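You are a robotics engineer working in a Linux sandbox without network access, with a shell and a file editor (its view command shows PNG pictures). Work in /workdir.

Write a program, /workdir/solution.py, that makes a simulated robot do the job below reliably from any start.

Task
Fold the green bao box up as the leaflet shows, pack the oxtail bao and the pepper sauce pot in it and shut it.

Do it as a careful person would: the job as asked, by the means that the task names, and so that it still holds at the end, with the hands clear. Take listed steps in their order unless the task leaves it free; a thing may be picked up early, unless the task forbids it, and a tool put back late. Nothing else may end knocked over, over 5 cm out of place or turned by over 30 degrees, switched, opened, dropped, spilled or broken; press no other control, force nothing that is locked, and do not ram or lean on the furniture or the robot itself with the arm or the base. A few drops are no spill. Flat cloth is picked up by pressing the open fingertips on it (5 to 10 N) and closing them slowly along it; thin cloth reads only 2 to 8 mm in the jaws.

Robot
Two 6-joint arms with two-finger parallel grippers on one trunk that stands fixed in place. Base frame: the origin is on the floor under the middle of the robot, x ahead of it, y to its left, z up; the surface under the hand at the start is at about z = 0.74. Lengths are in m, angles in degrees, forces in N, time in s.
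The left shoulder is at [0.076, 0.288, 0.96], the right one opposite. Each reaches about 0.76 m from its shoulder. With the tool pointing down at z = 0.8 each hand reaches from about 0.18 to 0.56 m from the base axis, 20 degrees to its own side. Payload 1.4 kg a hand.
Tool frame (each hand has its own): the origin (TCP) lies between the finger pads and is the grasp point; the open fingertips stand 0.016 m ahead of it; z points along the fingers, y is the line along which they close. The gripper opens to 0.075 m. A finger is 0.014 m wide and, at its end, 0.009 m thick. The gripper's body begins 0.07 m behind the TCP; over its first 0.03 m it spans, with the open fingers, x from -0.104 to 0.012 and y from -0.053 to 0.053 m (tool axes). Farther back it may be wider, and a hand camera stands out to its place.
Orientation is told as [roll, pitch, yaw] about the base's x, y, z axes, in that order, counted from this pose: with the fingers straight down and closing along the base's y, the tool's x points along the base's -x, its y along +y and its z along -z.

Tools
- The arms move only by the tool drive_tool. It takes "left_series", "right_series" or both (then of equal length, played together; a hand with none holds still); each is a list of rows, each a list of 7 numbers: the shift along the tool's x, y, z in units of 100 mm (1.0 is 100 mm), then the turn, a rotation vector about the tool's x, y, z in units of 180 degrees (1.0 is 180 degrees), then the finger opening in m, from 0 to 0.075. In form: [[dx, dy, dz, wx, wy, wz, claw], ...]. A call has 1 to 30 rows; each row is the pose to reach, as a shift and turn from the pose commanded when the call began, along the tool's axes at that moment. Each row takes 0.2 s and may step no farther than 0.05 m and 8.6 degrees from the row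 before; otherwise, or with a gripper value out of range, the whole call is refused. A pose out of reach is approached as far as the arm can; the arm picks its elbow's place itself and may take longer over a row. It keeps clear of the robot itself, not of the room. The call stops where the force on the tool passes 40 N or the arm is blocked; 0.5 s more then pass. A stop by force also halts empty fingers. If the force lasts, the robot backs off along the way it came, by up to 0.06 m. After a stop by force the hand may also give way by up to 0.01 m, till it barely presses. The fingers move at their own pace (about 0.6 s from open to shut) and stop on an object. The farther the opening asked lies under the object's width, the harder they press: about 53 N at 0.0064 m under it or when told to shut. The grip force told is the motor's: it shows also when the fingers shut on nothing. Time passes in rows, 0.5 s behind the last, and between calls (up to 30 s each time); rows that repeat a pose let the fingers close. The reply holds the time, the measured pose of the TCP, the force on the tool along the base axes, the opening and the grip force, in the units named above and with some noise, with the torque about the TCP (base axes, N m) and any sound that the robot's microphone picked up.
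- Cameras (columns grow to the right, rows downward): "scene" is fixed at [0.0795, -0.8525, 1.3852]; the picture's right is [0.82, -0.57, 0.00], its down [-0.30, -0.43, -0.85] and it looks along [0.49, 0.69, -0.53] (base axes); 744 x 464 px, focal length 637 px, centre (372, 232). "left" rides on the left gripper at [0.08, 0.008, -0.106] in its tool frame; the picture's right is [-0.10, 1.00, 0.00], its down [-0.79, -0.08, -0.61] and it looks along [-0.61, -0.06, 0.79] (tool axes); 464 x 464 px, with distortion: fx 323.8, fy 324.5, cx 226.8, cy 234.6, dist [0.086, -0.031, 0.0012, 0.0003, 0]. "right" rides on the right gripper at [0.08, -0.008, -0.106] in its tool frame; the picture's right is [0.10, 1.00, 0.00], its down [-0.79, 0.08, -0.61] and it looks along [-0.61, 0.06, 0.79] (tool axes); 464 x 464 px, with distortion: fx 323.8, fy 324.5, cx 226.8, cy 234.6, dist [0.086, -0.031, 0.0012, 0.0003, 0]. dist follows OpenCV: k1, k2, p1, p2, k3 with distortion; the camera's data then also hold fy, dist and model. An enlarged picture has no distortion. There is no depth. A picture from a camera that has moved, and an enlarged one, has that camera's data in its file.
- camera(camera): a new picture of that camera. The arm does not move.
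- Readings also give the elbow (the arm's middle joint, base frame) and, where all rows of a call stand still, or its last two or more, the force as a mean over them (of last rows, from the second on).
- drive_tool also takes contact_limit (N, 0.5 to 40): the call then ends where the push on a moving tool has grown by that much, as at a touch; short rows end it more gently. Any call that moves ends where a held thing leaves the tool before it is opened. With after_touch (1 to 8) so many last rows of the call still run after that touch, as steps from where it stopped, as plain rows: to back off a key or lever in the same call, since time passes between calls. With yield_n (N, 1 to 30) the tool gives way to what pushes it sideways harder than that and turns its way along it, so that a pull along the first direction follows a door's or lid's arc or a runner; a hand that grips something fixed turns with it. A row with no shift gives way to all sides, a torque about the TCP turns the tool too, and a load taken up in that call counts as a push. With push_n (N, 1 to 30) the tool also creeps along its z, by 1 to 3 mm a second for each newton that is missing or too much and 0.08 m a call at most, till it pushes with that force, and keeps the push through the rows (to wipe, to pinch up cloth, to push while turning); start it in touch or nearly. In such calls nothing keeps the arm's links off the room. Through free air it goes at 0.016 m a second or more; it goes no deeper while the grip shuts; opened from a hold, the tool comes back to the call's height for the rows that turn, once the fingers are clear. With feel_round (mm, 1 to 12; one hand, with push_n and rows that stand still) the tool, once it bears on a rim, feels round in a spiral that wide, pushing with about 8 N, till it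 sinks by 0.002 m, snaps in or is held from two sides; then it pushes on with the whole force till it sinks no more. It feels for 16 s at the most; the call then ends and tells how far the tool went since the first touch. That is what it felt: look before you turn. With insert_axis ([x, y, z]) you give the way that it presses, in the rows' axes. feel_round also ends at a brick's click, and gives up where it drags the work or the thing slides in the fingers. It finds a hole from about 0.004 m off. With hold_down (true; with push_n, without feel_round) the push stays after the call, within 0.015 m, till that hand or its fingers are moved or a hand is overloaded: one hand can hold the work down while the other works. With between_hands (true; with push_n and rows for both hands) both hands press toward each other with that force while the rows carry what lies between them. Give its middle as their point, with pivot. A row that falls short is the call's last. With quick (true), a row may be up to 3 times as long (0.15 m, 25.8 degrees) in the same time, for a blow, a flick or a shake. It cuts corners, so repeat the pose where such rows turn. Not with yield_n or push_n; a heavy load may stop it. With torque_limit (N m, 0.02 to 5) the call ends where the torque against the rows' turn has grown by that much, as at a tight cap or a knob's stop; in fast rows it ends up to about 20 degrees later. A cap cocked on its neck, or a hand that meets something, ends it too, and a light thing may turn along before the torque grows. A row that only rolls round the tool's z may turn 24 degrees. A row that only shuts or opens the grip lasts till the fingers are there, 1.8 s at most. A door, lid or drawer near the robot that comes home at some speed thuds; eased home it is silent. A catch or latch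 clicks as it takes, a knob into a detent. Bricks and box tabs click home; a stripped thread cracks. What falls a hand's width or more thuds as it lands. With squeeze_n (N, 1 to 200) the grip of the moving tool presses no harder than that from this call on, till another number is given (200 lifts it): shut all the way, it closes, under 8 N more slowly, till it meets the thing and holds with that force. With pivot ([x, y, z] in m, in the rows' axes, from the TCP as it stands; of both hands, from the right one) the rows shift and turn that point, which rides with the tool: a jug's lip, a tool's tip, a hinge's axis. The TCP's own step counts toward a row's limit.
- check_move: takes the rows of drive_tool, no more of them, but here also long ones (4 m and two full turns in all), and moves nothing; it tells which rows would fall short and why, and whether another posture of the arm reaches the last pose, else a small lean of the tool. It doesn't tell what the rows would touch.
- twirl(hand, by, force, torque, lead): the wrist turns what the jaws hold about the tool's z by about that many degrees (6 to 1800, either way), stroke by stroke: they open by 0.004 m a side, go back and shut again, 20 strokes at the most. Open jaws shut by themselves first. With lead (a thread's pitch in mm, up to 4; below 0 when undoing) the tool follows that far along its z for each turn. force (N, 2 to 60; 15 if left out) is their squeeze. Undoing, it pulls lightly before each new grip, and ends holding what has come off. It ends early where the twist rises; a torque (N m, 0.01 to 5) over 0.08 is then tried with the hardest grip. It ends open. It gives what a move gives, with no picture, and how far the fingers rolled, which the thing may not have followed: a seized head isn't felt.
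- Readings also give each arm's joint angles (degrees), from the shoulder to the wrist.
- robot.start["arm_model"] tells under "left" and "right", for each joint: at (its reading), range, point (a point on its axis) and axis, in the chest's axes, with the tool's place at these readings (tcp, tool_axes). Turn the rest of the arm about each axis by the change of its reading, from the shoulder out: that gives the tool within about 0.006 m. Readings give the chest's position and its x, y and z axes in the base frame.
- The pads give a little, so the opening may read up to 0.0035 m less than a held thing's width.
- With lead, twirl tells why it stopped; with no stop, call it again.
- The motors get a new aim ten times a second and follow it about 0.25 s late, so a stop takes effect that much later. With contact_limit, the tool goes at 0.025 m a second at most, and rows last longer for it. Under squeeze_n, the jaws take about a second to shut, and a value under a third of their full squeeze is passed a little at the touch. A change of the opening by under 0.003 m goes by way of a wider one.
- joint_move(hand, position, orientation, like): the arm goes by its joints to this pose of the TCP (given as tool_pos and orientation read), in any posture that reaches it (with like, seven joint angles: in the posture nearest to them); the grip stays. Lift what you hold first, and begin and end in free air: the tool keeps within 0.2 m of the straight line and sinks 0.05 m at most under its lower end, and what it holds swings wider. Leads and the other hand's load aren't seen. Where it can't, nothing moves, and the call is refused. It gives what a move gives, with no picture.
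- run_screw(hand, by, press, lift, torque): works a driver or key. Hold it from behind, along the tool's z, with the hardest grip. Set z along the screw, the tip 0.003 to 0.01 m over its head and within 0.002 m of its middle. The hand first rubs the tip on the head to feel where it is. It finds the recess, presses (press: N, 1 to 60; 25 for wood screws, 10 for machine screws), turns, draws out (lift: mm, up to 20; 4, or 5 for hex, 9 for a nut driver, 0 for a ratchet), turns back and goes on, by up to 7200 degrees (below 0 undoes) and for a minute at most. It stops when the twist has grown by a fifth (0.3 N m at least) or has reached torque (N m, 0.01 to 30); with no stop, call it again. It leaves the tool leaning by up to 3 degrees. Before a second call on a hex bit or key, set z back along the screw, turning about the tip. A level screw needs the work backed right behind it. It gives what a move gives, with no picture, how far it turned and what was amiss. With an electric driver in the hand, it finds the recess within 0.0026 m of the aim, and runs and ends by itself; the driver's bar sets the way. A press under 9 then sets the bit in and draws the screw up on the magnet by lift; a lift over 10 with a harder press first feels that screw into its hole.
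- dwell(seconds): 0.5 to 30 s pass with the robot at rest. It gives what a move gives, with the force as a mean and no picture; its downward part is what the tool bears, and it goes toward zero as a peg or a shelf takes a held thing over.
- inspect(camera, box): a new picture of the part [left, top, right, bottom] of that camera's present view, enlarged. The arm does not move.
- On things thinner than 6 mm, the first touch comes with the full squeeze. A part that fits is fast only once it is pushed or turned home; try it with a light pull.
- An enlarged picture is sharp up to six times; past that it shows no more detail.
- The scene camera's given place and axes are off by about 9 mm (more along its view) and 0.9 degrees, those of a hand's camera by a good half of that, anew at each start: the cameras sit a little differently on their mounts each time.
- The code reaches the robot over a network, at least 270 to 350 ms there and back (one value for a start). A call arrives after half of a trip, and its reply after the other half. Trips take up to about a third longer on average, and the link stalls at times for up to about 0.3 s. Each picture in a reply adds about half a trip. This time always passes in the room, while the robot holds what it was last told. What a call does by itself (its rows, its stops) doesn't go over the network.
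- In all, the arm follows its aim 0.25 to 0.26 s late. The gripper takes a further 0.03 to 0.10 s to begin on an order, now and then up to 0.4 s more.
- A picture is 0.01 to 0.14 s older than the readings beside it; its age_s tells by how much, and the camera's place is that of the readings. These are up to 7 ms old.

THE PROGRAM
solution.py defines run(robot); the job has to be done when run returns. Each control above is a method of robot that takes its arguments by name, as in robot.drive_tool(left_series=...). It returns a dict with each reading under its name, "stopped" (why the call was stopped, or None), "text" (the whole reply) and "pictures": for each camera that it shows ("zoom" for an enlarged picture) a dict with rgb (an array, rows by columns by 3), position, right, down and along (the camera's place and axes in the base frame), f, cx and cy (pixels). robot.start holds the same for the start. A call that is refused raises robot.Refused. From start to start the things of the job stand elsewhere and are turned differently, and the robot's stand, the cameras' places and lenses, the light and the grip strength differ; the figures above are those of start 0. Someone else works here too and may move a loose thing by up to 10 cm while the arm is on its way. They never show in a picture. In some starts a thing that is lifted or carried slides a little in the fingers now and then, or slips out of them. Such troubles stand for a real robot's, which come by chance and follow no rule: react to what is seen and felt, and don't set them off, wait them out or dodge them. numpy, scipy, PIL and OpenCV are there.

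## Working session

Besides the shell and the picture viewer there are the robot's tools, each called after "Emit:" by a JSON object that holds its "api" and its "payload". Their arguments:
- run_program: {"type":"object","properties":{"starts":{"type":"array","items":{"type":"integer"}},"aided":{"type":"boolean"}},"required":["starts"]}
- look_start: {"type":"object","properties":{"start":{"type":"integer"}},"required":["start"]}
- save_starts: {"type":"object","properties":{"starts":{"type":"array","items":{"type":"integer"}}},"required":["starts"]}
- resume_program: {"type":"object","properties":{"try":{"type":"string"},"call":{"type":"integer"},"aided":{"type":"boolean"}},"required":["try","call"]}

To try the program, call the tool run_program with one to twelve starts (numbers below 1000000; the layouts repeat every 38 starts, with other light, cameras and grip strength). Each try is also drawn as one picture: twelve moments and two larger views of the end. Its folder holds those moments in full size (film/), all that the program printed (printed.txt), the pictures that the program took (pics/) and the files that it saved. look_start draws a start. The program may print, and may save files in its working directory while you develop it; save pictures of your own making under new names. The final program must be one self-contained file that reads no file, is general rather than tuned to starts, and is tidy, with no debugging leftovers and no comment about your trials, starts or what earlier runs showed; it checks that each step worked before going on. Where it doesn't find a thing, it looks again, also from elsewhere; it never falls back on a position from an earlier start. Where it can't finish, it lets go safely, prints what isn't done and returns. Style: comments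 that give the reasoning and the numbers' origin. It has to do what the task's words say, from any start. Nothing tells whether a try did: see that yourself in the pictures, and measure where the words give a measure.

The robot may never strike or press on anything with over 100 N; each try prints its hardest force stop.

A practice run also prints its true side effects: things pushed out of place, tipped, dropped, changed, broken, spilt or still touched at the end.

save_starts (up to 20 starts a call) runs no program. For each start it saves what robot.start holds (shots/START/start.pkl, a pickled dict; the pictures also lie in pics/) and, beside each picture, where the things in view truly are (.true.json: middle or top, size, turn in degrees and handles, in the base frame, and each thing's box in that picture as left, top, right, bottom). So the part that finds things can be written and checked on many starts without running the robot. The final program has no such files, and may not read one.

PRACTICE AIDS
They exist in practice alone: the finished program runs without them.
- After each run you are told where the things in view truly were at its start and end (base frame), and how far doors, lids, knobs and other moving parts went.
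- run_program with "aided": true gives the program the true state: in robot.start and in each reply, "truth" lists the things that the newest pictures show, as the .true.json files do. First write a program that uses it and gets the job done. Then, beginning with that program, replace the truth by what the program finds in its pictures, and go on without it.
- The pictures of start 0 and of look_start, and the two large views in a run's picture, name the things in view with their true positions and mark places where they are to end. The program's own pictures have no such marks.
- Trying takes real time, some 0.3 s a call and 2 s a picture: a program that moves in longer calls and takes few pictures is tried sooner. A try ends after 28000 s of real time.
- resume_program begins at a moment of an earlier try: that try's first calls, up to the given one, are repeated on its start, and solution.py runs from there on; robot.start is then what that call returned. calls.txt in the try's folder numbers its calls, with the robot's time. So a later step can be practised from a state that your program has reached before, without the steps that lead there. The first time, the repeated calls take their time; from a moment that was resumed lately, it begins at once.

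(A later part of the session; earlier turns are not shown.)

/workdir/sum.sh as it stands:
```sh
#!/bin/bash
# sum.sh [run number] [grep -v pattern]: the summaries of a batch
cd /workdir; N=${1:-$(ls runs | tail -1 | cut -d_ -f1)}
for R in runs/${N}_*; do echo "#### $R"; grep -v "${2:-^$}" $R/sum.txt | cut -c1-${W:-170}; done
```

Emit:
{"api": "run_program", "payload": {"starts": [34,36,31416,56], "aided": true}}

```text
start 34: the program ran to its end; ended at 1214 s after 543 calls; force stops 0; side effects: none; picture: runs/096_start34/film.png
truly, at the start (base frame, m): green bao box middle [0.518, -0.158, 0.741], turned 15.0 degrees; oxtail bao middle [0.488, 0.312, 0.761], turned 83.0 degrees; green bao box inside top [0.517, -0.154, 0.742], turned 15.0 degrees; pepper sauce pot middle [0.45, -0.344, 0.756], turned 38.0 degrees; green bao box left front ear middle [0.43, -0.272, 0.741], turned to -0.0 degrees (shut 90.0, open 0.0); square curry jar middle [0.555, -0.82, 0.79], turned -98.0 degrees; green bao box left inner wall middle [0.328, -0.208, 0.741], turned to 0.0 degrees (shut 90.0, open 0.0); green bao box tuck flap middle [0.451, 0.097, 0.741], turned to -0.0 degrees (shut 90.0, open 0.0); green bao box left wall top middle [0.363, -0.199, 0.741], turned to 0.0 degrees (shut 90.0, open 0.0); square allspice jar middle [0.645, -0.77, 0.79], turned -82.0 degrees
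truly, at the end (base frame, m): green bao box middle [0.404, -0.001, 0.741], turned -89.0 degrees; green bao box right wall top middle [0.405, -0.09, 0.808], turned to 87.9 degrees (shut 90.0, open 0.0); green bao box left wall top middle [0.403, 0.087, 0.808], turned to 85.3 degrees (shut 90.0, open 0.0); green bao box right outer wall middle [0.406, -0.092, 0.775], turned to 89.6 degrees (shut 90.0, open 0.0); green bao box left outer wall middle [0.403, 0.09, 0.775], turned to 89.6 degrees (shut 90.0, open 0.0); green bao box left lid wing middle [0.406, 0.082, 0.781], turned to 89.2 degrees (shut 90.0, open 0.0); green bao box right lid wing middle [0.408, -0.084, 0.781], turned to 89.5 degrees (shut 90.0, open 0.0); green bao box left inner wall middle [0.403, 0.085, 0.775], turned to 94.1 degrees (shut 90.0, open 0.0); green bao box right inner wall middle [0.405, -0.087, 0.775], turned to 91.5 degrees (shut 90.0, open 0.0); green bao box lid middle [0.407, -0.001, 0.806], turned to 93.5 degrees (shut 90.0, open 0.0); green bao box front wall middle [0.349, -0.002, 0.774], turned to 91.0 degrees (shut 90.0, open 0.0); green bao box tuck flap middle [0.351, -0.002, 0.773], turned to 86.0 degrees (shut 90.0, open 0.0); green bao box back wall middle [0.461, 0.0, 0.775], turned to 88.6 degrees (shut 90.0, open 0.0)
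truly, parts that move: green bao box left front ear turns from 90 (shut) to 0 (open) degrees: -0 at the start, -10 to 163.7 on the way, 89.5 at the end; green bao box left inner wall turns from 90 (shut) to 0 (open) degrees: 0 at the start, 0 to 135.7 on the way, 94.1 at the end; green bao box tuck flap turns from 90 (shut) to 0 (open) degrees: -0 at the start, -1.2 to 124.1 on the way, 86 at the end; green bao box left wall top turns from 90 (shut) to 0 (open) degrees: 0 at the start, -0.7 to 88 on the way, 85.3 at the end; green bao box left lid wing turns from 90 (shut) to 0 (open) degrees: 0 at the start, -38.1 to 164.1 on the way, 89.2 at the end; green bao box left back ear turns from 90 (shut) to 0 (open) degrees: 0 at the start, -15.1 to 164.5 on the way, 89.5 at the end; green bao box lid turns from 90 (shut) to 0 (open) degrees: -0 at the start, -1.1 to 93.5 on the way, 93.5 at the end; green bao box left outer wall turns from 90 (shut) to 0 (open) degrees: -0 at the start, -0.8 to 90.4 on the way, 89.6 at the end

start 36: the program ran to its end; ended at 1154 s after 511 calls; force stops 0; side effects: none; picture: runs/096_start36/film.png
truly, at the start (base frame, m): green bao box middle [0.447, 0.109, 0.741], turned -100.0 degrees; oxtail bao middle [0.476, 0.439, 0.761], turned 49.0 degrees; green bao box inside top [0.451, 0.108, 0.742], turned -100.0 degrees; pepper sauce pot middle [0.48, -0.155, 0.756], turned -103.0 degrees; square curry jar middle [0.505, -0.67, 0.79], turned -98.0 degrees; square allspice jar middle [0.595, -0.62, 0.79], turned -82.0 degrees; green bao box left inner wall middle [0.483, 0.301, 0.741], turned to 0.0 degrees (shut 90.0, open 0.0); green bao box right inner wall middle [0.412, -0.083, 0.741], turned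 to 0.0 degrees (shut 90.0, open 0.0); green bao box left front ear middle [0.381, 0.236, 0.741], turned to -0.0 degrees (shut 90.0, open 0.0); green bao box left wall top middle [0.476, 0.267, 0.741], turned to 0.0 degrees (shut 90.0, open 0.0)
truly, at the end (base frame, m): green bao box middle [0.416, -0.003, 0.741], turned -90.0 degrees; green bao box right wall top middle [0.416, -0.091, 0.808], turned to 87.1 degrees (shut 90.0, open 0.0); green bao box left wall top middle [0.417, 0.086, 0.808], turned to 85.2 degrees (shut 90.0, open 0.0); green bao box right outer wall middle [0.416, -0.094, 0.775], turned to 89.6 degrees (shut 90.0, open 0.0); green bao box right lid wing middle [0.419, -0.085, 0.781], turned to 89.5 degrees (shut 90.0, open 0.0); green bao box right inner wall middle [0.416, -0.088, 0.775], turned to 92.3 degrees (shut 90.0, open 0.0); green bao box left outer wall middle [0.417, 0.088, 0.775], turned to 89.6 degrees (shut 90.0, open 0.0); green bao box left lid wing middle [0.42, 0.08, 0.781], turned to 89.2 degrees (shut 90.0, open 0.0); green bao box left inner wall middle [0.417, 0.083, 0.775], turned to 94.2 degrees (shut 90.0, open 0.0); green bao box lid middle [0.419, -0.003, 0.806], turned to 93.7 degrees (shut 90.0, open 0.0); green bao box front wall middle [0.361, -0.002, 0.774], turned to 90.5 degrees (shut 90.0, open 0.0); green bao box tuck flap middle [0.363, -0.002, 0.773], turned to 85.7 degrees (shut 90.0, open 0.0); green bao box back wall middle [0.473, -0.003, 0.775], turned to 88.4 degrees (shut 90.0, open 0.0); leaflet middle [0.785, -0.203, 0.873], turned -100.0 degrees
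truly, parts that move: green bao box left inner wall turns from 90 (shut) to 0 (open) degrees: 0 at the start, 0 to 136.6 on the way, 94.2 at the end; green bao box right inner wall turns from 90 (shut) to 0 (open) degrees: 0 at the start, -0.4 to 109 on the way, 92.3 at the end; green bao box left front ear turns from 90 (shut) to 0 (open) degrees: -0 at the start, -12.2 to 162.4 on the way, 89.5 at the end; green bao box left wall top turns from 90 (shut) to 0 (open) degrees: 0 at the start, -0.4 to 87.5 on the way, 85.2 at the end; green bao box front wall turns from 90 (shut) to 0 (open) degrees: 0 at the start, 0 to 146.8 on the way, 90.5 at the end; green bao box right front ear turns from 90 (shut) to 0 (open) degrees: -0 at the start, -12.2 to 163.7 on the way, 89.5 at the end; green bao box left outer wall turns from 90 (shut) to 0 (open) degrees: -0 at the start, -0.7 to 90.4 on the way, 89.6 at the end; green bao box right outer wall turns from 90 (shut) to 0 (open) degrees: -0 at the start, -2.8 to 89.9 on the way, 89.6 at the end

start 31416: the program ran to its end; ended at 1158 s after 535 calls; force stops 0; side effects: none; picture: runs/096_start31416/film.png
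truly, at the start (base frame, m): green bao box middle [0.425, 0.058, 0.741], turned -128.0 degrees; oxtail bao middle [0.373, 0.312, 0.761], turned 102.0 degrees; green bao box inside top [0.428, 0.055, 0.742], turned -128.0 degrees; pepper sauce pot middle [0.492, -0.395, 0.756], turned 155.0 degrees; green bao box front wall middle [0.355, 0.113, 0.741], turned to 0.0 degrees (shut 90.0, open 0.0); green bao box left front ear middle [0.426, 0.201, 0.741], turned to -0.0 degrees (shut 90.0, open 0.0); green bao box right inner wall middle [0.304, -0.096, 0.741], turned to 0.0 degrees (shut 90.0, open 0.0); green bao box right wall top middle [0.326, -0.068, 0.741], turned to 0.0 degrees (shut 90.0, open 0.0); green bao box right back ear middle [0.424, -0.086, 0.741], turned to 0.0 degrees (shut 90.0, open 0.0); green bao box right outer wall middle [0.348, -0.04, 0.741], turned to -0.0 degrees (shut 90.0, open 0.0); green bao box left outer wall middle [0.502, 0.156, 0.741], turned to -0.0 degrees (shut 90.0, open 0.0); green bao box right lid wing middle [0.499, -0.137, 0.741], turned to 0.0 degrees (shut 90.0, open 0.0); green bao box right front ear middle [0.286, 0.023, 0.741], turned to -0.0 degrees (shut 90.0, open 0.0); green bao box left wall top middle [0.524, 0.184, 0.741], turned to 0.0 degrees (shut 90.0, open 0.0); green bao box left inner wall middle [0.545, 0.212, 0.741], turned to 0.0 degrees (shut 90.0, open 0.0); green bao box back wall middle [0.495, 0.003, 0.741], turned to -0.0 degrees (shut 90.0, open 0.0)
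truly, at the end (base frame, m): green bao box middle [0.414, -0.003, 0.741], turned -90.0 degrees; green bao box right wall top middle [0.413, -0.092, 0.808], turned to 89.9 degrees (shut 90.0, open 0.0); green bao box left wall top middle [0.414, 0.086, 0.808], turned to 85.1 degrees (shut 90.0, open 0.0); green bao box right outer wall middle [0.413, -0.094, 0.775], turned to 89.6 degrees (shut 90.0, open 0.0); green bao box right lid wing middle [0.415, -0.086, 0.781], turned to 89.2 degrees (shut 90.0, open 0.0); green bao box right inner wall middle [0.413, -0.089, 0.775], turned to 89.5 degrees (shut 90.0, open 0.0); green bao box left outer wall middle [0.414, 0.088, 0.775], turned to 89.6 degrees (shut 90.0, open 0.0); green bao box left inner wall middle [0.414, 0.083, 0.775], turned to 94.2 degrees (shut 90.0, open 0.0); green bao box lid middle [0.416, -0.003, 0.806], turned to 92.9 degrees (shut 90.0, open 0.0); green bao box front wall middle [0.358, -0.003, 0.774], turned to 90.1 degrees (shut 90.0, open 0.0); green bao box tuck flap middle [0.36, -0.003, 0.773], turned to 86.6 degrees (shut 90.0, open 0.0); green bao box back wall middle [0.47, -0.003, 0.775], turned to 89.3 degrees (shut 90.0, open 0.0)
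truly, parts that move: green bao box front wall turns from 90 (shut) to 0 (open) degrees: 0 at the start, 0 to 146.5 on the way, 90.1 at the end; green bao box left front ear turns from 90 (shut) to 0 (open) degrees: -0 at the start, -11.5 to 163.6 on the way, 89.5 at the end; green bao box right inner wall turns from 90 (shut) to 0 (open) degrees: 0 at the start, 0 to 107.2 on the way, 89.5 at the end; green bao box right wall top turns from 90 (shut) to 0 (open) degrees: 0 at the start, -0.7 to 102.2 on the way, 89.9 at the end; green bao box right back ear turns from 90 (shut) to 0 (open) degrees: 0 at the start, -14.4 to 162.4 on the way, 89.5 at the end; green bao box right outer wall turns from 90 (shut) to 0 (open) degrees: -0 at the start, -2.6 to 90.3 on the way, 89.6 at the end; green bao box left outer wall turns from 90 (shut) to 0 (open) degrees: -0 at the start, -0.6 to 90.4 on the way, 89.6 at the end; green bao box right lid wing turns from 90 (shut) to 0 (open) degrees: 0 at the start, -0.8 to 165 on the way, 89.2 at the end

start 56: the program ran to its end; ended at 1287 s after 559 calls; force stops 0; side effects: none; picture: runs/096_start56/film.png
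truly, at the start (base frame, m): green bao box middle [0.389, 0.067, 0.741], turned -50.0 degrees; oxtail bao middle [0.487, 0.476, 0.761], turned -33.0 degrees; green bao box inside top [0.392, 0.069, 0.742], turned -50.0 degrees; pepper sauce pot middle [0.501, -0.204, 0.756], turned 36.0 degrees; square curry jar middle [0.505, -0.67, 0.79], turned -98.0 degrees; square allspice jar middle [0.595, -0.62, 0.79], turned -82.0 degrees; green bao box left lid wing middle [0.455, 0.265, 0.741], turned to 0.0 degrees (shut 90.0, open 0.0); green bao box left inner wall middle [0.262, 0.216, 0.741], turned to 0.0 degrees (shut 90.0, open 0.0); green bao box left back ear middle [0.382, 0.21, 0.741], turned to 0.0 degrees (shut 90.0, open 0.0); green bao box left wall top middle [0.285, 0.189, 0.741], turned to 0.0 degrees (shut 90.0, open 0.0); green bao box right front ear middle [0.395, -0.076, 0.741], turned to -0.0 degrees (shut 90.0, open 0.0)
truly, at the end (base frame, m): green bao box middle [0.416, 0.003, 0.741], turned -91.0 degrees; green bao box left wall top middle [0.416, 0.092, 0.808], turned to 85.4 degrees (shut 90.0, open 0.0); green bao box right wall top middle [0.415, -0.086, 0.808], turned to 87.6 degrees (shut 90.0, open 0.0); green bao box left outer wall middle [0.416, 0.094, 0.775], turned to 89.6 degrees (shut 90.0, open 0.0); green bao box left lid wing middle [0.42, 0.086, 0.781], turned to 89.2 degrees (shut 90.0, open 0.0); green bao box left inner wall middle [0.416, 0.089, 0.775], turned to 93.9 degrees (shut 90.0, open 0.0); green bao box right outer wall middle [0.415, -0.088, 0.775], turned to 89.6 degrees (shut 90.0, open 0.0); green bao box right inner wall middle [0.415, -0.083, 0.775], turned to 91.8 degrees (shut 90.0, open 0.0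); green bao box lid middle [0.419, 0.003, 0.806], turned to 93.8 degrees (shut 90.0, open 0.0); green bao box front wall middle [0.36, 0.003, 0.774], turned to 90.3 degrees (shut 90.0, open 0.0); green bao box tuck flap middle [0.363, 0.003, 0.773], turned to 85.6 degrees (shut 90.0, open 0.0); green bao box back wall middle [0.473, 0.002, 0.775], turned to 88.3 degrees (shut 90.0, open 0.0); leaflet middle [0.767, -0.154, 0.873], turned -97.0 degrees
truly, parts that move: green bao box left lid wing turns from 90 (shut) to 0 (open) degrees: 0 at the start, -37 to 161 on the way, 89.2 at the end; green bao box left inner wall turns from 90 (shut) to 0 (open) degrees: 0 at the start, 0 to 130.8 on the way, 93.9 at the end; green bao box left back ear turns from 90 (shut) to 0 (open) degrees: 0 at the start, -17.5 to 164.5 on the way, 89.5 at the end; green bao box left wall top turns from 90 (shut) to 0 (open) degrees: 0 at the start, -0.7 to 87.8 on the way, 85.4 at the end; green bao box right front ear turns from 90 (shut) to 0 (open) degrees: -0 at the start, -1.2 to 169.9 on the way, 89.5 at the end; green bao box left outer wall turns from 90 (shut) to 0 (open) degrees: -0 at the start, -0.7 to 90.4 on the way, 89.6 at the end; green bao box left front ear turns from 90 (shut) to 0 (open) degrees: -0 at the start, -1.2 to 168.3 on the way, 89.5 at the end; green bao box front wall turns from 90 (shut) to 0 (open) degrees: 0 at the start, 0 to 138.3 on the way, 90.3 at the end
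```

```bash
cd /workdir && ./sum.sh 096 2>&1 | cut -c1-220 | head -150
```

```text
#### runs/096_start31416
#0 WEAK False
#0 STAGE get ready
#42    calib med 0.769 over 6: 0 max 3.813 prior 1.505
#42 survey 18 (426,58,-38.3) true (425,58,-38.0) scene fix [0.003, 0.132]
#85   see (424,59,-38.2) ro=-2 ri=3 q92 | err 2.5 0.1
#85 drag  t=138 real=189
#95   see (352,127,-29.0) front=1 q92 | err 2.2 0.2
#95 drag  t=162 real=231
#105   see (364,124,-2.6)  q91 | err 2.7 0.2
#105 drag  t=185 real=270
#116   see (362,27,11.9) tuck=-2 lbe=-1 lw=-1 q92 | err 0.9 0.1
#116 drag  t=212 real=316
#124   see (373,18,13.9)  q93 | err 1.4 0.1
#165    calib med 0.915 over 6: 1 max 10.626 prior 2.483
#165 survey 17 (374,17,14.0) true (374,17,14.0) scene fix [0.001, 0.251]
#166 STAGE fold the back wall up
#169   see (374,17,14.0)  q93 | err 0.1 0.1
#169 raise_back  t=320 real=446
#183   see (374,17,13.9) lw=23 q92 | err 0.2 0.1
#183 raise_back  t=351 real=493
#204   see (376,18,13.9) back=41 lbe=0 lw=-1 rw=1 q85 | err 1.3 0.1
#204 overfold_back  t=397 real=574
#217   see (375,18,14.2) back=84 tuck=-2 q89 | err 1.7 0.1
#217 STAGE fold the front wall up
#217 drag  t=434 real=626
#225   see (401,4,2.4) back=79 lid=-1 lfe=-1 lo=-2 q92 | err 0.5 0.1 TRUE li:0
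#225 overfold_front  t=454 real=655
#240   see (404,2,3.1) front=39 lfe=1 li=2 rfe=2 ri=4 q91 | err 0.7 0.0 TRUE ri:0
#240 overfold_front  t=487 real=695
#251   see (404,2,3.0) front=86 lfe=-1 rfe=-2 ri=1 q96 | err 0.8 0.1
#251 STAGE fold the ears in
#251 fold_ears right t=518 real=733
#257   see (406,3,3.9) li=4 ri=4 q96 | err 0.8 0.3
#268   see (405,3,3.9) back=59 li=1 rbe=87 q96 | err 0.3 0.4
#276   see (407,3,4.6) li=-2 rfe=88 q96 | err 0.7 0.1
#282   see (408,4,5.3) li=1 q96 | err 0.6 0.1
#282 fold_ears left t=586 real=871
#288   see (409,4,5.0) ri=-2 q96 | err 0.9 0.2
#299   see (409,5,5.0) back=64 lbe=88 q98 | err 0.8 0.2
#307   see (410,4,4.8) lfe=88 li=4 q98 | err 0.4 0.2 TRUE li:0
#313   see (409,5,4.7) ri=1 q97 | err 0.5 0.0
#313 STAGE fold and lock the side walls
#313 fold_side left t=652 real=1008
#319   see (409,5,4.7) rfe=85 q96 | err 0.6 0.1
#330   see (409,4,4.6) lt=7 li=26 q93 | err 1.6 0.0
#339   see (409,7,4.8) lo=34 lt=9 li=29 rbe=86 q90 | err 0.5 0.0
#347   see (409,6,4.7) back=88 rbe=88 q84 | err 1.4 0.2 TRUE rfe:90
#355     press_side:1566 None {'heard': 'click, click'}
#364   see (412,8,4.1) lo=91 lt=87 li=93 rfe=88 ro=-2 ri=3 q91 | err 0.1 0.0
#364 fold_side right t=778 real=1254
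#370   see (413,6,3.9) ri=1 q93 | err 0.8 0.2
#381   see (413,7,4.0) rt=6 ri=22 q91 | err 0.9 0.3
#390   see (417,3,5.3) ro=35 ri=26 q86 | err 1.5 0.4 TRUE ri:22
#393   see (416,4,5.2)  q89 | err 1.0 0.4
#401     press_side:1566 None {'heard': 'click, click'}
#410   see (418,4,6.0) rfe=90 rbe=90 ro=90 rt=87 ri=93 q84 | err 0.6 0.3
#410 STAGE pack the bao and the pot
#433   see (418,3,6.1)  q84 | err 1.4 0.1
#433 slide  t=936 real=1557
#443   see (406,-0,-0.4)  q84 | err 0.8 0.0
#466   see (406,-0,-0.8)  q82 | err 0.9 0.2
#466 slide  t=994 real=1642
#477   see (408,-2,-0.1) front=91 q83 | err 1.0 0.1 6s
#477 STAGE fold the lid's wings and tuck
#480   see (408,-2,-0.1)  q84 | err 1.0 0.1
#480 fold_lid_flaps left t=1017 real=1695
#486   see (419,-1,-0.0) lid=5 tuck=44 q82 | err 0.7 0.0 TRUE tuck:40
#494   see (415,-4,-0.0) lid=2 lw=90 q83 | err 1.0 0.3
#499   see (414,-3,-0.0)  q84 | err 0.9 0.3
#499 fold_lid_flaps right t=1075 real=1792
#504   see (414,-3,0.1)  q83 | err 0.8 0.1 TRUE tuck:42
#512   see (412,-3,0.2) lid=-4 tuck=48 rw=92 q82 | err 1.7 0.4 TRUE lid:0 tuck:43
#517   see (413,-2,0.1) tuck=45 q80 | err 0.8 0.2
#517 STAGE shut the lid
#517 shut_lid  t=1118 real=1884
#535   see (413,-3,-0.3) front=93 lid=94 tuck=85 rw=98 q82 | err 0.7 0.0 TRUE rw:89
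#535 DONE t=1156 real=1942 cpu=181
#### runs/096_start34
#0 WEAK False
#0 STAGE get ready
#40    calib med 0.81 over 6: 0 max 3.918 prior 1.091
#40 survey 17 (517,-158,104.6) true (518,-158,105.0) scene fix [0.022, 0.98]
#41   item bao (483,315,70.0) 0.462 true (490,312,82.6)
#41   item bao (483,315,70.0) 0.463 true (490,312,82.6)
#43   item bao (462,320,90.0) 0.457 true (490,312,82.6)
#43   item bao (462,320,90.0) 0.442 true (490,312,82.6)
#44   item bao (483,314,70.0) 0.511 true (490,312,82.6)
#44   item bao (483,314,70.0) 0.517 true (490,312,82.6)
#46   item bao (265,287,90.0) 0.432 true (490,312,82.6)
#46   item bao (265,287,100.0) 0.404 true (490,312,82.6)
#47   item bao (483,314,70.0) 0.491 true (490,312,82.6)
#47   item bao (483,314,70.0) 0.494 true (490,312,82.6)
#49   item bao (237,14,95.0) 0.331 true (490,312,82.6)
#49   item bao (238,14,95.0) 0.336 true (490,312,82.6)
#50   item bao (270,68,110.0) 0.42 true (490,312,82.6)
#50   item bao (268,5,70.0) 0.443 true (490,312,82.6)
#52   item bao (271,393,95.0) 0.477 true (490,312,82.6)
#52   item bao (271,393,95.0) 0.461 true (490,312,82.6)
#97   see (516,-157,104.7)  q92 | err 2.1 0.2
#97 drag  t=173 real=248
#108   see (374,-2,79.8) tuck=-1 lfe=2 rw=-1 q93 | err 1.2 0.4
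#108 drag  t=201 real=298
#116   see (373,11,48.1) lid=2 lbe=-1 rbe=2 q94 | err 2.1 0.1
#116 drag  t=222 real=329
#126   see (379,11,17.5) li=1 lw=-3 ro=1 ri=-1 q93 | err 2.0 0.2
#167    calib med 1.028 over 6: 0 max 4.603 prior 1.556
#167 survey 16 (379,12,17.6) true (379,12,18.0) scene fix [0.022, 1.147]
#168 STAGE fold the back wall up
#171   see (378,12,17.6) lw=0 q94 | err 0.6 0.3
#171 raise_back  t=336 real=469
#185   see (379,11,17.6) lbe=-2 lw=23 q92 | err 0.7 0.3
#185 raise_back  t=369 real=520
#206   see (380,13,18.1) back=44 lbe=1 lw=-2 q86 | err 0.7 0.1
#206 overfold_back  t=416 real=599
#219   see (380,13,18.2) back=84 lbe=-1 q91 | err 1.4 0.3
#219 STAGE fold the front wall up
#219 drag  t=454 real=647
#227   see (406,2,1.4) back=78 tuck=0 lfe=-2 lo=-2 li=4 q92 | err 0.6 0.6 TRUE li:0
#227 overfold_front  t=476 real=678
#242   see (408,3,2.4) front=37 lfe=1 lo=0 li=0 rfe=3 ro=-2 ri=4 q94 | err 0.8 0.6 TRUE ri:0
#242 overfold_front  t=509 real=721
#253   see (408,3,2.4) front=84 lfe=-1 rfe=-2 ro=0 ri=0 q94 | err 1.1 0.3
#253 STAGE fold the ears in
#253 fold_ears right t=541 real=757
#259   see (411,4,3.0) lo=-2 li=5 q93 | err 1.1 0.3 TRUE li:1
#270   see (411,3,3.0) back=60 lo=0 li=-0 rbe=89 q94 | err 1.2 0.8
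#278   see (413,3,3.5) rfe=90 q94 | err 1.0 0.2
#284   see (413,3,4.0) lfe=-2 lo=-2 li=4 q95 | err 1.0 0.3
#284 fold_ears left t=611 real=900
#290   see (412,3,3.5) li=1 ri=3 q94 | err 1.2 0.2
#301   see (413,3,3.5) back=62 lbe=90 ri=1 q95 | err 1.2 0.2
#309   see (414,3,3.0) lfe=89 ri=-1 q95 | err 1.2 0.3
#315   see (416,2,2.2) ri=1 q95 | err 0.8 0.4
#315 STAGE fold and lock the side walls
#315 fold_side left t=678 real=1045
#321   see (416,3,2.1)  q94 | err 1.6 0.3
#332   see (416,2,2.1) lt=6 li=24 q92 | err 1.3 0.3
#341   see (417,4,1.8) lo=34 lt=9 li=29 ri=-5 q89 | err 1.1 0.5 TRUE li:26 ro:0 ri:0
#349   see (417,4,1.5) back=88 rbe=91 ro=6 ri=-10 q86 | err 1.2 0.5 TRUE ro:0 ri:0
#357     press_side:1566 None {'heard': 'click, click'}
#366   see (418,4,1.6) lo=90 lt=87 li=93 ro=0 ri=-1 q91 | err 1.2 0.4
#366 fold_side right t=810 real=1312
#372   see (419,4,1.5) ri=1 q92 | err 1.1 0.5
#383   see (419,4,1.7) rt=5 ri=20 q90 | err 1.6 0.4
#392   see (423,1,3.1) ro=36 ri=23 q86 | err 1.1 0.4
#395   see (423,1,3.1)  q86 | err 1.1 0.4
#403     press_side:1566 None {'heard': 'click, click'}
#412   see (425,-1,3.1) ro=90 rt=87 ri=93 q84 | err 1.3 0.3
#412 STAGE pack the bao and the pot
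```

```bash
cd /workdir && cat new/j_sides.py
```

```text
# ---------------------------------------------------------------- side walls

# The inner finger's way with the inner wall, over the ears and down: outward, height, opening, pitch, roll.
ROLL_PATH = [(0.230, 0.050, 0, -20, 25), (0.180, 0.040, 0, -20, 30), (0.151, 0.061, 0, -35, 25),
             (0.127, 0.078, 0.02, -40, 25), (0.098, 0.086, 0.04, -40, 25), (0.071, 0.084, 0.042, -40, 22),
             (0.046, 0.076, 0.044, -40, 15), (0.042, 0.055, 0.044, -40, 8), (0.046, 0.032, 0.040, -40, 3)]
# A wall that has been rolled before keeps its curl and is pushed up by the outer finger instead, while
# the inner one passes over it: the wall's angle, distance from its crease, opening, the hand's lean.
AGAIN_PATH = [(22, 0.13, OPEN, 50), (30, 0.055, OPEN, 55), (50, 0.05, OPEN, 50), (70, 0.05, OPEN, 40),
              (90, 0.05, 0.052, 32)]


def rolling(rig, arm, *keys):
    return [touch(rig, arm, [0.008, arm.sign * y, z], [0, -arm.sign, 0], (0, pitch, roll),
                  width=width, finger=-arm.sign) for y, z, width, pitch, roll in keys]


def behind_outer(rig, arm, angle, radius, width, lean):
    name = arm.side + " outer"
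    point = apply(panel_frames({name: angle})[name], [0.008, arm.sign * (0.0907 + radius), -CARD / 2])
    R = rx(-arm.sign * lean) @ hand_axes(arm, 0, -40, 0)
    return Aim(rig.box @ pose(R, point - R @ [0, arm.sign * width / 2, TIP]), width)


def over_ears(rig, arm, z, width, force=0, x=0.012):
    """The aim that has the fingers astride both ears of a side, or its finished wall."""
    return Aim(rig.box @ hand_at(arm, (x, arm.sign * 0.0886, z), (0, -37, 0)), width, -force * UP, (HALF, 0, TIP))


def leave_ears(rig, arm):
    keys = [(0.007, 0.0)] + [(0.007, 0.016)] * 4 + [(0.025, 0.05)] * 2 + [
        (0.08, 0.05, 0, -0.005), (0.12, 0.05, 0, -0.03)]
    rig.move({arm: [over_ears(rig, arm, *key) for key in keys]}, squeeze_n=FULL)


def raise_side(rig, arm):
    """Bend the inner wall up, pinch it, and stand the flap upright once, while the ears can still give way."""
    names = [arm.side + part for part in (" outer", " top", " inner")]
    first, top, inner = (rig.folds[name] for name in names)
    if first + top + inner < 20:
        hook(rig, arm, np.array([0, arm.sign * 0.160, 0]), (0, arm.sign, 0), 0.0674, 75, (0, -5, -6), 4)
        rig.folds.update(zip(names, (0, 7, 26)))
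        return rig.move({arm: rolling(rig, arm, (0.24, 0.09, 0.0, -20, 25))})

    def aim(outer, grip=None, out=0.052):
        bent = min(inner + 5, max(103, first + top + inner + 5) - outer - top)      # keeps off the other hand
        frame = panel_frames(dict(zip(names, (outer, top, bent))))[names[2]]
        twist = np.interp(outer + top + inner, (30, 90), (-10, -36))                # and off the lid
        return Aim(rig.box @ frame @ pose(hand_axes(arm, twist, 0, 90), (-0.01, arm.sign * (0.1625 + out), 0)), grip)

    rig.settle({arm: [aim(first + 10, 0.03, 0.12), aim(first, 0.024, 0.095)]}, squeeze_n=FULL)
    rig.move({arm: aim(first)}, step=0.012)
    rig.move({arm: aim(first, 0.0)}, hold=5, squeeze_n=35)
    check_pinch(arm)
    rig.move({arm: [aim(angle) for angle in steps(first, 88)]}, step=0.015, hold=4)
    rig.move({arm: [aim(angle) for angle in steps(88, 50, 15)]})
    rig.move({arm: [aim(50, 0.03)] * 4 + [aim(50, out=0.1)]}, squeeze_n=FULL)
    rig.folds[names[0]] = 38


def erect_back(rig, arm, holder):
    """Hold the back wall at about 87 degrees while the holder shuts on its ears, which locks both walls.

    The inner wall can't close over the ears of a wall under 84 degrees, and lands on the top of one
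    over 90. That is finer than the arm can aim, so the wall is let back from where it stops: at
    91.5 degrees its ears meet the floor.
    """
    def aim(angle, y=0.082, force=0):
        return press(rig, arm, {"back": angle}, "lid", (0.156, arm.sign * y), (-6, 0, 68), push=(-force, 0, 0))

    first = min(rig.folds["back"], 70) - 12
    rig.settle({arm: [aim(80, 0.19), aim(first, 0.17)]})
    rig.move({arm: [aim(first)] + [aim(angle, force=1) for angle in steps(first, 87)]}, hold=1)
    slack = np.interp(rig.folds[arm.side + " wing"], (-10, 0), (0.015, 0.009))       # a wing bent back bears too
    rig.move({arm: moved(rig, arm, Aim(arm.pose), slack, 0, 0)}, hold=1)
    rig.move({holder: over_ears(rig, holder, 0.005, 0.0, 15)}, hold=3)
    rig.folds["back"] = 87
    rig.move({arm: [aim(72), aim(72, 0.18)]})


def roll_side(rig, arm):
    """Roll the inner wall over the ears and down into the box."""
    if rig.folds[arm.side + " top"] + rig.folds[arm.side + " inner"] < 70:
        start, path = rolling(rig, arm, *ROLL_PATH[:2]), rolling(rig, arm, *ROLL_PATH[2:])
    else:
        aims = [behind_outer(rig, arm, *key) for key in AGAIN_PATH]
        start, path = aims[:2], aims[2:] + rolling(rig, arm, *ROLL_PATH[-2:])
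    rig.settle({arm: start})
    rig.move({arm: path}, step=0.012, hold=1)
    if gap(arm.pose, path[-1].target)[0] > 0.025:
        raise Stopped("the side wall is stuck")


def astride(rig, arm, width, z, force=0, y=0.092, pitch=-48, x=0.035):
    """The aim that has the rolled wall between the fingers, the outer one at y, and the palm over its top."""
    tip = (x, arm.sign * (y - max(width, 0.007) / 2), z)
    return Aim(rig.box @ hand_at(arm, tip, (0, pitch, 0)), width, -force * UP, (0, 0, -0.078))


def pinch_side(rig, arm):
    """Shut the fingers lightly on the outer and the inner wall, which brings the tabs over their slots."""
    rig.move({arm: astride(rig, arm, 0.040, 0.025, 0, 0.100, -40, 0.008)}, step=0.01)
    rig.move({arm: astride(rig, arm, 0.024, 0.025, 0, 0.092, -40, 0.008)}, hold=2)
    rig.move({arm: astride(rig, arm, 0.024, 0.016, 0, 0.1005)}, step=0.01, hold=1)
    for squeeze in (6, 20):        # the tabs may scrape over the floor on their way
        rig.move({arm: astride(rig, arm, 0.0, 0.016)}, hold=9, squeeze_n=squeeze)
        if arm.width < 0.0085:
            break
    if not 0.004 < arm.width < 0.0085:       # both walls with the ears between them read 6.3 mm
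        raise Stopped("the side wall does not close")


def press_side(rig, arm):
    """Press the wall's top with the palm till both tabs click.

    The palm reaches the top only at a pitch near -48 degrees: steeper, the fingertips meet the floor,
    flatter, the camera meets the table. So the hand rocks about that pitch as it presses harder.
    """
    rig.clicks = 0
    for force, pitch in ((20, -48), (27, -48), (28, -51), (28, -45), (32, -48), (36, -48)):
        if rig.clicks < 2 and arm.force < 33:
            rig.move({arm: astride(rig, arm, 0.0, 0.012, force, pitch=pitch)}, step=0.008, hold=3, squeeze_n=6)
    if rig.clicks:
        rig.locked.add(arm.side)
    rig.move({arm: astride(rig, arm, 0.0, 0.014, 3)}, step=0.01)


def leave_side(rig, arm):
    rig.move({arm: astride(rig, arm, 0.03, 0.022, 0, 0.1035)}, step=0.01, hold=2, squeeze_n=FULL)
    rig.folds.update({arm.side + part: 90 for part in (" outer", " top", " inner")})
    rig.move({arm: [over_ears(rig, arm, *key) for key in (
        (0.03, 0.04), (0.08, 0.05, 0, -0.005), (0.12, 0.05, 0, -0.03))]})
    home(rig, arm)


def lock_side(rig, arm, holder):
    """Lock the rolled wall, and let go with both hands."""
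    pinch_side(rig, arm)
    press_side(rig, arm)
    if arm.side in rig.locked:
        leave_side(rig, arm)
        return leave_ears(rig, holder)
    leave_ears(rig, holder)       # a front wall that leans out holds the top up with its ear: stand it upright
    home(rig, holder)
    grip_front(rig, holder, 8, 0.045)
    rig.move({holder: on_front_wall(rig, holder, 92, 0.0, 0, 10, 0.045)}, step=0.012, hold=3)
    press_side(rig, arm)
    leave_side(rig, arm)
    release_front(rig, holder, 90, 0.045)


def go_astride(rig, arm):
    rig.settle({arm: [over_ears(rig, arm, 0.12, 0.06, 0, -0.03), over_ears(rig, arm, 0.08, 0.06, 0, -0.005)]})
    rig.move({arm: over_ears(rig, arm, 0.025, 0.06)}, step=0.015)


def fold_side(rig, arm):
    """One side wall, while the other hand stands on the floor astride the ears of the other side."""
    holder, outer = rig.other(arm), arm.side + " outer"
    if rig.folds[outer] > 20 or rig.folds["front"] < 83:       # leaning out, it lifts its ear into the fold
        slide(rig, square=True)
        home(rig)
        see(rig)
    go_astride(rig, holder)
    rig.move({holder: over_ears(rig, holder, 0.015, 0.014)}, step=0.015, hold=2)
    rig.move({holder: [over_ears(rig, holder, 0.003, 0.014), over_ears(rig, holder, 0.005, 0.014, 15)]},
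             step=0.01, hold=1)
    see(rig)
    for _ in range(3):
        if rig.folds[outer] < 28:
            raise_side(rig, arm)
            home(rig, arm)
            see(rig)
    if rig.folds[outer] < 28:
        return leave_ears(rig, holder)
    if holder.side in rig.locked:       # that side holds the back wall upright
        rig.move({holder: over_ears(rig, holder, 0.005, 0.0, 15)}, hold=5, squeeze_n=15)
    else:
        erect_back(rig, arm, holder)
        home(rig, arm)
    see(rig)
    if rig.folds[outer] > 80:           # the tabs sit in their slots, though not yet home
        go_astride(rig, arm)
    else:
        roll_side(rig, arm)
    lock_side(rig, arm, holder)
```

```bash
cd /workdir && ./sum.sh 096 2>&1 | cut -c1-200 | sed -n 150,400p | grep -v "^#[0-9]* *see" ; for s in 34 36 56 31416; do echo == $s; cat runs/096_start$s/printed.txt | tail -8; done
```

```text
#412 STAGE pack the bao and the pot
#412 slide  t=933 real=1557
#441   item bao (403,36,80.0) 0.488 true (405,34,88.6)
#447   item bao (403,31,95.0) 0.597 true (405,34,88.6)
#474 slide  t=1047 real=1726
#485 STAGE fold the lid's wings and tuck
#488 fold_lid_flaps left t=1071 real=1774
#507 fold_lid_flaps right t=1129 real=1883
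#525 STAGE shut the lid
#525 shut_lid  t=1175 real=1967
#543 DONE t=1212 real=2040 cpu=202
#### runs/096_start36
#0 WEAK False
#0 STAGE get ready
#40    calib med 0.908 over 6: 0 max 2.907 prior 1.291
#40 survey 17 (448,109,-10.2) true (447,109,-10.0) scene fix [0.015, 1.235]
#83 drag  t=142 real=195
#92 drag  t=166 real=237
#144    calib med 0.93 over 6: 0 max 3.03 prior 1.685
#144 survey 16 (372,30,14.3) true (372,31,14.0) scene fix [0.017, 1.186]
#145 STAGE fold the back wall up
#148 raise_back  t=286 real=394
#162 raise_back  t=318 real=439
#183 overfold_back  t=365 real=519
#196 STAGE fold the front wall up
#196 drag  t=405 real=582
#204 drag  t=428 real=615
#212 overfold_front  t=449 real=640
#227 overfold_front  t=482 real=683
#238 STAGE fold the ears in
#238 fold_ears right t=514 real=724
#269 fold_ears left t=584 real=867
#300 STAGE fold and lock the side walls
#300 fold_side left t=654 real=1015
#342     press_side:1566 None {'heard': 'click, click'}
#351 fold_side right t=784 real=1273
#387     press_side:1566 None {'heard': 'click, click'}
#396 STAGE pack the bao and the pot
#442 slide  t=984 real=1636
#453 STAGE fold the lid's wings and tuck
#456 fold_lid_flaps left t=1008 real=1693
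#475 fold_lid_flaps right t=1067 real=1794
#493 STAGE shut the lid
#493 shut_lid  t=1113 real=1886
#511 DONE t=1152 real=1949 cpu=181
#### runs/096_start56
#0 WEAK True
#0 STAGE get ready
#42    calib med 0.575 over 6: 0 max 2.591 prior 2.97
#42 survey 18 (390,67,40.6) true (389,67,40.0) scene fix [0.014, 0.383]
#85 drag  t=147 real=199
#134    calib med 0.695 over 6: 0 max 4.437 prior 2.866
#134 survey 17 (372,7,14.6) true (371,7,15.0) scene fix [0.014, 0.455]
#135 STAGE fold the back wall up
#138 raise_back  t=261 real=348
#152 raise_back  t=295 real=397
#173 overfold_back  t=343 real=470
#186 STAGE fold the front wall up
#186 drag  t=381 real=531
#194 drag  t=404 real=569
#202 overfold_front  t=426 real=601
#217 overfold_front  t=462 real=644
#228 overfold_front  t=493 real=687
#239 overfold_front  t=524 real=726
#250 STAGE fold the ears in
#250 fold_ears right t=555 real=762
#281 fold_ears left t=627 real=913
#312 STAGE fold and lock the side walls
#312 fold_side left t=698 real=1061
#379     press_side:1566 None {'heard': 'click, click'}
#388 fold_side right t=890 real=1472
#425     press_side:1566 None {'heard': 'click, click'}
#434 STAGE pack the bao and the pot
#480 slide  t=1097 real=1825
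#491 STAGE fold the lid's wings and tuck
#494 fold_lid_flaps left t=1121 real=1880
#513 fold_lid_flaps right t=1180 real=1979
#531 STAGE shut the lid
#531 slide  t=1225 real=2074
#541 shut_lid  t=1244 real=2110
#559 DONE t=1285 real=2189 cpu=200
== 34
== 36
== 56
== 31416
```

```bash
cd /workdir && cat new/k_items.py new/h_place.py
```

```text
# ---------------------------------------------------------------- the bao and the pot

class Item:
    """A thing to be packed. It is known by its top: a dome's half axes, its height and its tint."""

    def __init__(self, name, arm, width, half_axes, height, tint, sure, parking, berth):
        self.name, self.arm, self.width = name, arm, width
        self.half_axes, self.height, self.tint = half_axes, height, np.array(tint, np.float32)
        self.round = half_axes[0] == half_axes[1]
        self.sure = sure                          # a score that nothing else on the table reaches
        self.parking = np.r_[parking, TABLE]      # clear of all that card and hands sweep
        self.berth = np.r_[berth, 0]              # its place in the box
        self.place = None
        self.missed = []                          # places at which a close look did not find it


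def things_to_pack(rig):
    """The bao is known by its upper bun, the pot by the red disc on its lid."""
    return [Item("bao", rig.left, 0.053, (0.040, 0.025, 0.009), 0.030, (0.7, 0.3, -1), 0.58,
                 (0.40, 0.50), (0.004, 0.031)),
            Item("sauce pot", rig.right, 0.050, (0.018, 0.018, 0), 0.033, (0.2, -0.1, -0.1), 0.64,
                 (0.37, -0.41), (0.004, -0.046))]


def sight(view, item, middle, reach, doubt=0.8):
    """Look for an item round a point. Where it is expected, a share `doubt` of a sure score will do."""
    place, score = find_item(view, item, middle, reach)
    item.place = place if score > doubt * item.sure else None
    return item.place is not None


def views_of_side(rig, arm):
    """The scene camera's view and the hand's, with the hand in one place after another."""
    for y, yaw in ((0.36, 0), (0.3, -60), (0.16, 0), (0.36, 110)):
        yield rig.look_down(body=[])       # an item may show just inside the body's generous outline
        rig.swing({arm: lookout(arm, y, yaw)})
        yield rig.look(arm)


def look_for(rig, item):
    """Find an item on its hand's side of the table: the first sure sighting, or else the best of all."""
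    middle, reach = np.array([0.43, item.arm.sign * 0.27, TABLE]), np.array([0.34, 0.36])
    item.place, best = None, 0.75 * item.sure
    for view in views_of_side(rig, item.arm):
        place = find_item(view, item, middle, reach)[0]
        place, score = find_item(view, item, place[:3, 3], 0.09)       # again, along the right line of sight
        score *= 0.8 ** sum(np.linalg.norm(place[:3, 3] - point) < 0.03 for point in item.missed)
        if score > best:
            item.place, best = place, score
        if best > item.sure:
            break
    if item.place is None:
        raise Stopped(f"the {item.name} was not found")


def over(item, point, angles, height, grip=None):
    height += 0.03 * abs(np.sin(np.radians(angles[2])))       # a rolled hand has one finger lower
    return Aim(hand_at(item.arm, np.r_[point[:2], TABLE + height], angles), grip)


def eyeing(item, point, angles, height):
    """Drawn back along its fingers to a height, the hand has all of the item in its picture."""
    T = over(item, point, angles, 0.03).target
    return pose(None, T[:3, 2] / T[2, 2] * (height - 0.03)) @ T


def room(poses):
    """How far the hand stays off the trunk, which fills x under 0.16 up to 0.17 to each side."""
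    P = np.vstack([apply(T, np.vstack(HAND)) for T in poses])
    return np.maximum(P[:, 0] - 0.16, np.abs(P[:, 1]) - 0.17).min()


def caught(points, poses):
    """How many of these points the open hand would touch at these poses."""
    fingers = [corners((-0.02, HALF), (s * OPEN / 2, s * (OPEN / 2 + THICK)), (-0.058, TIP)) for s in (1, -1)]
    P = np.vstack([apply(inv(T), points) for T in poses])
    return sum(((P > part.min(0) - 0.005) & (P < part.max(0) + 0.005)).all(1).sum() for part in HAND + fingers)


def grasp_angles(rig, item, goal, ends, like=None):
    """The hand's angles at the item and at its goal: across the item, in reach, clear and leaning little.

    `ends` gives the angles that it may have at the goal, from its pitch and roll at the item.
    Angles once chosen (`like`) are kept as far as possible.
    """
    arm, point = item.arm, item.place[:3, 3]
    across = range(-90, 91, 30) if item.round else (-arm.sign * heading(item.place)) % 180 - np.array([0, 180])
    rims = Shape(to_state(rig.box, rig.folds)).point
    walls, options = rims[rims[:, 2] > TABLE + 0.02], []
    for start in product(across, range(-42, 31, 12), (0, -12, 12, 18)):
        yaw, pitch, roll = start
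        poses = [eyeing(item, point, start, 0.12), over(item, point, start, 0.01).target]
        clear = room(poses)
        cost = abs(pitch + 18) + roll ** 2 / 6 + 10 * caught(walls, poses) + (
            3000 * max(0.012 - clear, 0) if like is None else 2 * np.abs(np.subtract(start, like)).sum())
        if clear > -0.008:
            options += [(cost + 0.1 * abs(yaw - end[0]), poses, start, end) for end in ends(pitch, roll)]
    for _, poses, start, end in sorted(options, key=lambda option: option[0]):
        poses = poses + [over(item, goal, end, height).target for height in (0.1, 0.01)]
        if all(arm.margin(T) > 6 for T in poses) and rig.reaches(arm, poses):
            return start, end
    raise Stopped(f"the {item.name} is out of reach")


def check_held(item):
    if abs(item.arm.width - item.width) > 0.009:
        raise Stopped(f"the {item.name} is not in the fingers")


def pick_up(rig, item, goal, ends):
    """Close in on an item, as long as it stays put, and lift it a little; gives the hand's angles at the goal."""
    arm, start, height = item.arm, None, 0.12
    for _ in range(7):
        point = item.place[:3, 3]
        start, end = grasp_angles(rig, item, goal, ends, start)
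        rig.swing({arm: eyeing(item, point, start, height)})
        if not sight(rig.look(arm), item, point, 0.15):
            item.missed.append(point)
            raise Stopped("the item is no longer there")
        stayed = np.linalg.norm(item.place[:3, 3] - point) < 0.008
        if stayed and height < 0.06:
            break
        height = 0.055 if stayed and height < 0.1 else 0.08       # the bao is 0.042 high
    point = item.place[:3, 3]
    rig.move({arm: [over(item, point, start, 0.05), over(item, point, start, 0.010)]}, step=0.015, hold=1)
    rig.move({arm: over(item, point, start, 0.010, 0.0)}, hold=9, squeeze_n=10)      # both are soft and light
    check_held(item)
    rig.move({arm: over(item, point, start, 0.028)}, step=0.012, carrying=True)
    check_held(item)
    return end


def put_down(rig, item, point, angles, width, height=0.010):
    arm = item.arm
    check_held(item)
    rig.move({arm: over(item, point, angles, height)}, step=0.012, hold=1, carrying=True)
    rig.move({arm: over(item, point, angles, height, width)}, hold=3, squeeze_n=FULL)
    rig.move({arm: over(item, point, angles, 0.11)})


def park(rig, item):
    """Carry an item, just over the table, out of the way of the folding."""
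    arm = item.arm
    for _ in range(6):
        try:
            look_for(rig, item)
            if np.linalg.norm(item.place[:3, 3] - item.parking) > 0.025:
                angles = pick_up(rig, item, item.parking, lambda *lean: [(yaw, *lean) for yaw in (60, 30, 0)])
                rig.move({arm: over(item, item.parking, angles, 0.028)}, step=0.02, carrying=True)
                put_down(rig, item, item.parking, angles, OPEN)
                rig.move({arm: eyeing(item, item.parking, angles, 0.11)}, hold=1)
                if not sight(rig.look(arm), item, item.parking, 0.06):
                    raise Stopped("the item is not where it was put")
            return home(rig, arm)
        except Stopped:
            retreat(rig)
    raise Failure(f"the {item.name} could not be moved out of the way")


def is_packed(rig, item):
    """Look into the box from the item's side."""
    arm, berth = item.arm, apply(rig.box, item.berth)
    rig.settle({arm: over(item, berth, (90 - arm.sign * heading(rig.box), -5, -8), 0.14, OPEN)})
    there = sight(rig.look(arm), item, rig.box[:3, 3], 0.13, 0.9)
    home(rig, arm)
    return there and (np.abs(apply(inv(rig.box), item.place[:3, 3])[:2]) < (0.04, 0.068)).all()


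def pack(rig, item):
    """Carry an item low up to the box, then over the side wall and down."""
    arm = item.arm

    def into_box(pitch, _):       # steep enough to pass the side wall, and rolled off the lid
        return [(90 - arm.sign * heading(rig.box), np.clip(pitch, -24, 0), -9)]

    for _ in range(6):
        try:
            if item.place is None:
                look_for(rig, item)
            berth, edge = apply(rig.box, [item.berth, (-0.012, arm.sign * 0.2, 0)])
            angles = pick_up(rig, item, berth, into_box)
            rig.move({arm: [over(item, edge, angles, 0.028), over(item, edge, angles, 0.098)]},
                     step=0.025, carrying=True)
            rig.settle({arm: over(item, berth, angles, 0.098)}, step=0.025, carrying=True)
            put_down(rig, item, berth, angles, item.width + 0.008, 0.012)
            if is_packed(rig, item):
                return
        except Stopped:
            retreat(rig)
        see(rig)
        if is_packed(rig, item):
            return
        item.place = None
    raise Failure(f"the {item.name} is not packed")
# ---------------------------------------------------------------- doing, checking and repeating

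# The back wall is folded with the lid turned to the left, clear of the leaflet and in the left wrist's
# range. All else is done square to the robot, as near as the trunk lets a leaning hand come.
BACK_PLACE, MAIN_PLACE = lying(0.378, 0.015, 15), lying(0.405, 0, 0)


def attempt(rig, step, *arguments):
    """Run a step, bring both hands home however it ends, and look at the result."""
    try:
        step(rig, *arguments)
        home(rig)
    except Stopped:
        retreat(rig)
    see(rig)


def in_place(rig, slack=1.0):
    dx, dy = rig.box[:2, 3] - rig.place[:2, 3]
    return max(abs(dx) / 0.008, abs(dy) / 0.015, abs(heading(rig.box) - heading(rig.place)) / 3) < slack


def bring_to_place(rig, slack=1.0):
    for force in (9, 9, 9, 9, 12, 12, 15, 15):       # a fingertip that presses too lightly slips on the card
        if in_place(rig, slack) or rig.folds["lid"] > 15:       # a lid that is partly down bars the front wall
            return
        side_up = any(rig.folds[side + " outer"] + rig.folds[side + " inner"] > 25 for side in SIDES)
        if side_up and rig.folds["front"] > 45:
            attempt(rig, slide)
        else:
            attempt(rig, drag, force)
        slack = min(slack, 1.3)
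    if not in_place(rig, 2):
        raise Failure("the box could not be moved to where the hands reach it")


def repeat(rig, what, done, step, *arguments, tries=4):
    """Attempt a step until a look shows it done; the box is put back first if it has strayed."""
    for _ in range(tries):
        if not done():
            bring_to_place(rig, 2)
            attempt(rig, step, *arguments)
    if not done():
        raise Failure(what)


# ---------------------------------------------------------------- moving the box

def next_stroke(rig):
    """Where one drag is to bring the blank. The leaflet stands at the far right, so a lid that points
    to the right is swung round farther to the left."""
    turn, goal = heading(rig.box), rig.place
    if turn < -8 and rig.folds["back"] < 20:
        goal = lying(0.36, 0.12, min(turn + (30 if rig.box[1, 3] > 0.07 else 10), 10))
    return lying(*goal[:2, 3], turn + np.clip(heading(goal) - turn, -30, 30))


def finger_spot(rig, arm, goal):
    """The point of the flat card, farthest to the hand's side, that stays over the table and in reach."""
    flat = [number for number, name in enumerate(NAMES)
            if rig.folds["back"] + rig.folds["left wing"] < 10 or name.endswith(("inner", "top", "outer"))]
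    cells = np.argwhere(~grown(~np.isin(RASTER, flat), 22)[::5, ::5])
    spots = np.c_[cells * 0.005 - 0.32, np.zeros(len(cells))]
    ends = np.array([apply(T, spots) for T in (rig.box, goal)])
    stretch = np.linalg.norm((ends - arm.points[1])[..., :2], axis=2).max(0)
    awkward = np.maximum(0.33 - ends[..., 0].min(0), 0) + np.maximum(stretch - 0.44, 0)
    return spots[np.argmax(arm.sign * ends[..., 1].mean(0) - 10 * awkward - 0.1 * np.abs(spots[:, 0]))]


def drag(rig, force):
    """Slide the blank under a fingertip of each hand; one alone could not turn it."""
    goal = blend(rig.box, next_stroke(rig), 1.25)       # the card creeps back under the fingers
    spots = {arm: finger_spot(rig, arm, goal) for arm in rig.arms}

    def aim(arm, point, height=0.0, push=(0, 0, 0)):
        return Aim(hand_at(arm, point + height * UP, (0, -5, 5)), 0.0, push)

    def tips():
        return {arm: apply(arm.pose, [0, 0, TIP]) for arm in spots}

    here = {arm: apply(rig.box, spot) for arm, spot in spots.items()}
    rig.settle({arm: [aim(arm, p, 0.1), aim(arm, p, 0.012)] for arm, p in here.items()}, squeeze_n=FULL)
    rig.move({arm: [aim(arm, p), aim(arm, p, 0, -force * UP)] for arm, p in here.items()}, step=0.008, hold=1)
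    ends = {arm: apply(goal @ inv(rig.box), p) for arm, p in tips().items()}
    for friction in (0.5, 0.55, 0.65, 0.75):
        here = tips()
        way = {arm: np.linalg.norm(ends[arm] - p) for arm, p in here.items()}
        if max(way.values()) < 0.006:
            break
        push = {arm: force * (friction * (ends[arm] - p) / max(way[arm], 0.006) - UP) for arm, p in here.items()}
        rig.move({arm: [aim(arm, p, 0, push[arm]), aim(arm, ends[arm], 0, push[arm])] for arm, p in here.items()},
                 step=0.01, hold=1)
    rig.box = blend(rig.box, goal, 0.8)
    rig.move({arm: [aim(arm, p, 0, -2 * UP), aim(arm, p, 0.012), aim(arm, p, 0.1)] for arm, p in tips().items()})


def on_front_wall(rig, arm, angle, grip, back=0.0, force=0, y=0.063):
    """The aim that has the front wall's upper part between the fingers, drawn back along them."""
    spot = apply(panel_frames({"front": angle})["front"], [-0.111, arm.sign * y, 0])
    R = ry(angle - 90) @ hand_axes(arm, 90, -37, 0)
    return Aim(rig.box @ pose(R, spot - back * R[:, 2]), grip, -force * UP, (0, 0, 0))


def grip_front(rig, arm, force, y=0.063):
    angle = rig.folds["front"]
    rig.settle({arm: [on_front_wall(rig, arm, angle, 0.035, back, y=y) for back in (0.09, 0.045)]}, squeeze_n=FULL)
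    rig.move({arm: on_front_wall(rig, arm, angle, 0.035, y=y)}, step=0.015)
    rig.move({arm: on_front_wall(rig, arm, angle, 0.0, y=y)}, hold=3)
    check_pinch(arm)
    rig.move({arm: on_front_wall(rig, arm, angle, 0.0, 0, force, y)}, step=0.012)


def release_front(rig, arm, angle, y=0.063):
    rig.move({arm: [on_front_wall(rig, arm, angle, grip, back, y=y)
                    for grip, back in [(0, 0)] + [(0.035, 0)] * 3 + [(0.035, 0.09)]]})


def check_pinch(arm):
    if arm.width < 0.0005:       # card reads 0.5 to 1.8 mm, empty fingers 0.4 at the most
        raise Stopped("the fingers missed the card")


def slide(rig, square=False):
    """Slide the standing box by its front wall. Between locked sides, that wall then stays as it is turned."""
    half_up = {arm: 20 < rig.folds[arm.side + " outer"] < 80 for arm in rig.arms}       # such a flap is in the way
    arm, angle = min(rig.arms, key=lambda arm: half_up[arm] - arm.sign * (rig.box[1, 3] - 0.03)), rig.folds["front"]
    grip_front(rig, arm, 1, 0.045)
    rig.box = rig.place
    rig.move({arm: on_front_wall(rig, arm, angle, 0.0, 0, 1, 0.045)}, step=0.008, hold=2)
    if square:
        rig.move({arm: [on_front_wall(rig, arm, a, 0.0, 0, 12, 0.045) for a in (angle, 91)]}, step=0.012, hold=3)
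        angle = rig.folds["front"] = 89
    release_front(rig, arm, angle, 0.045)
```

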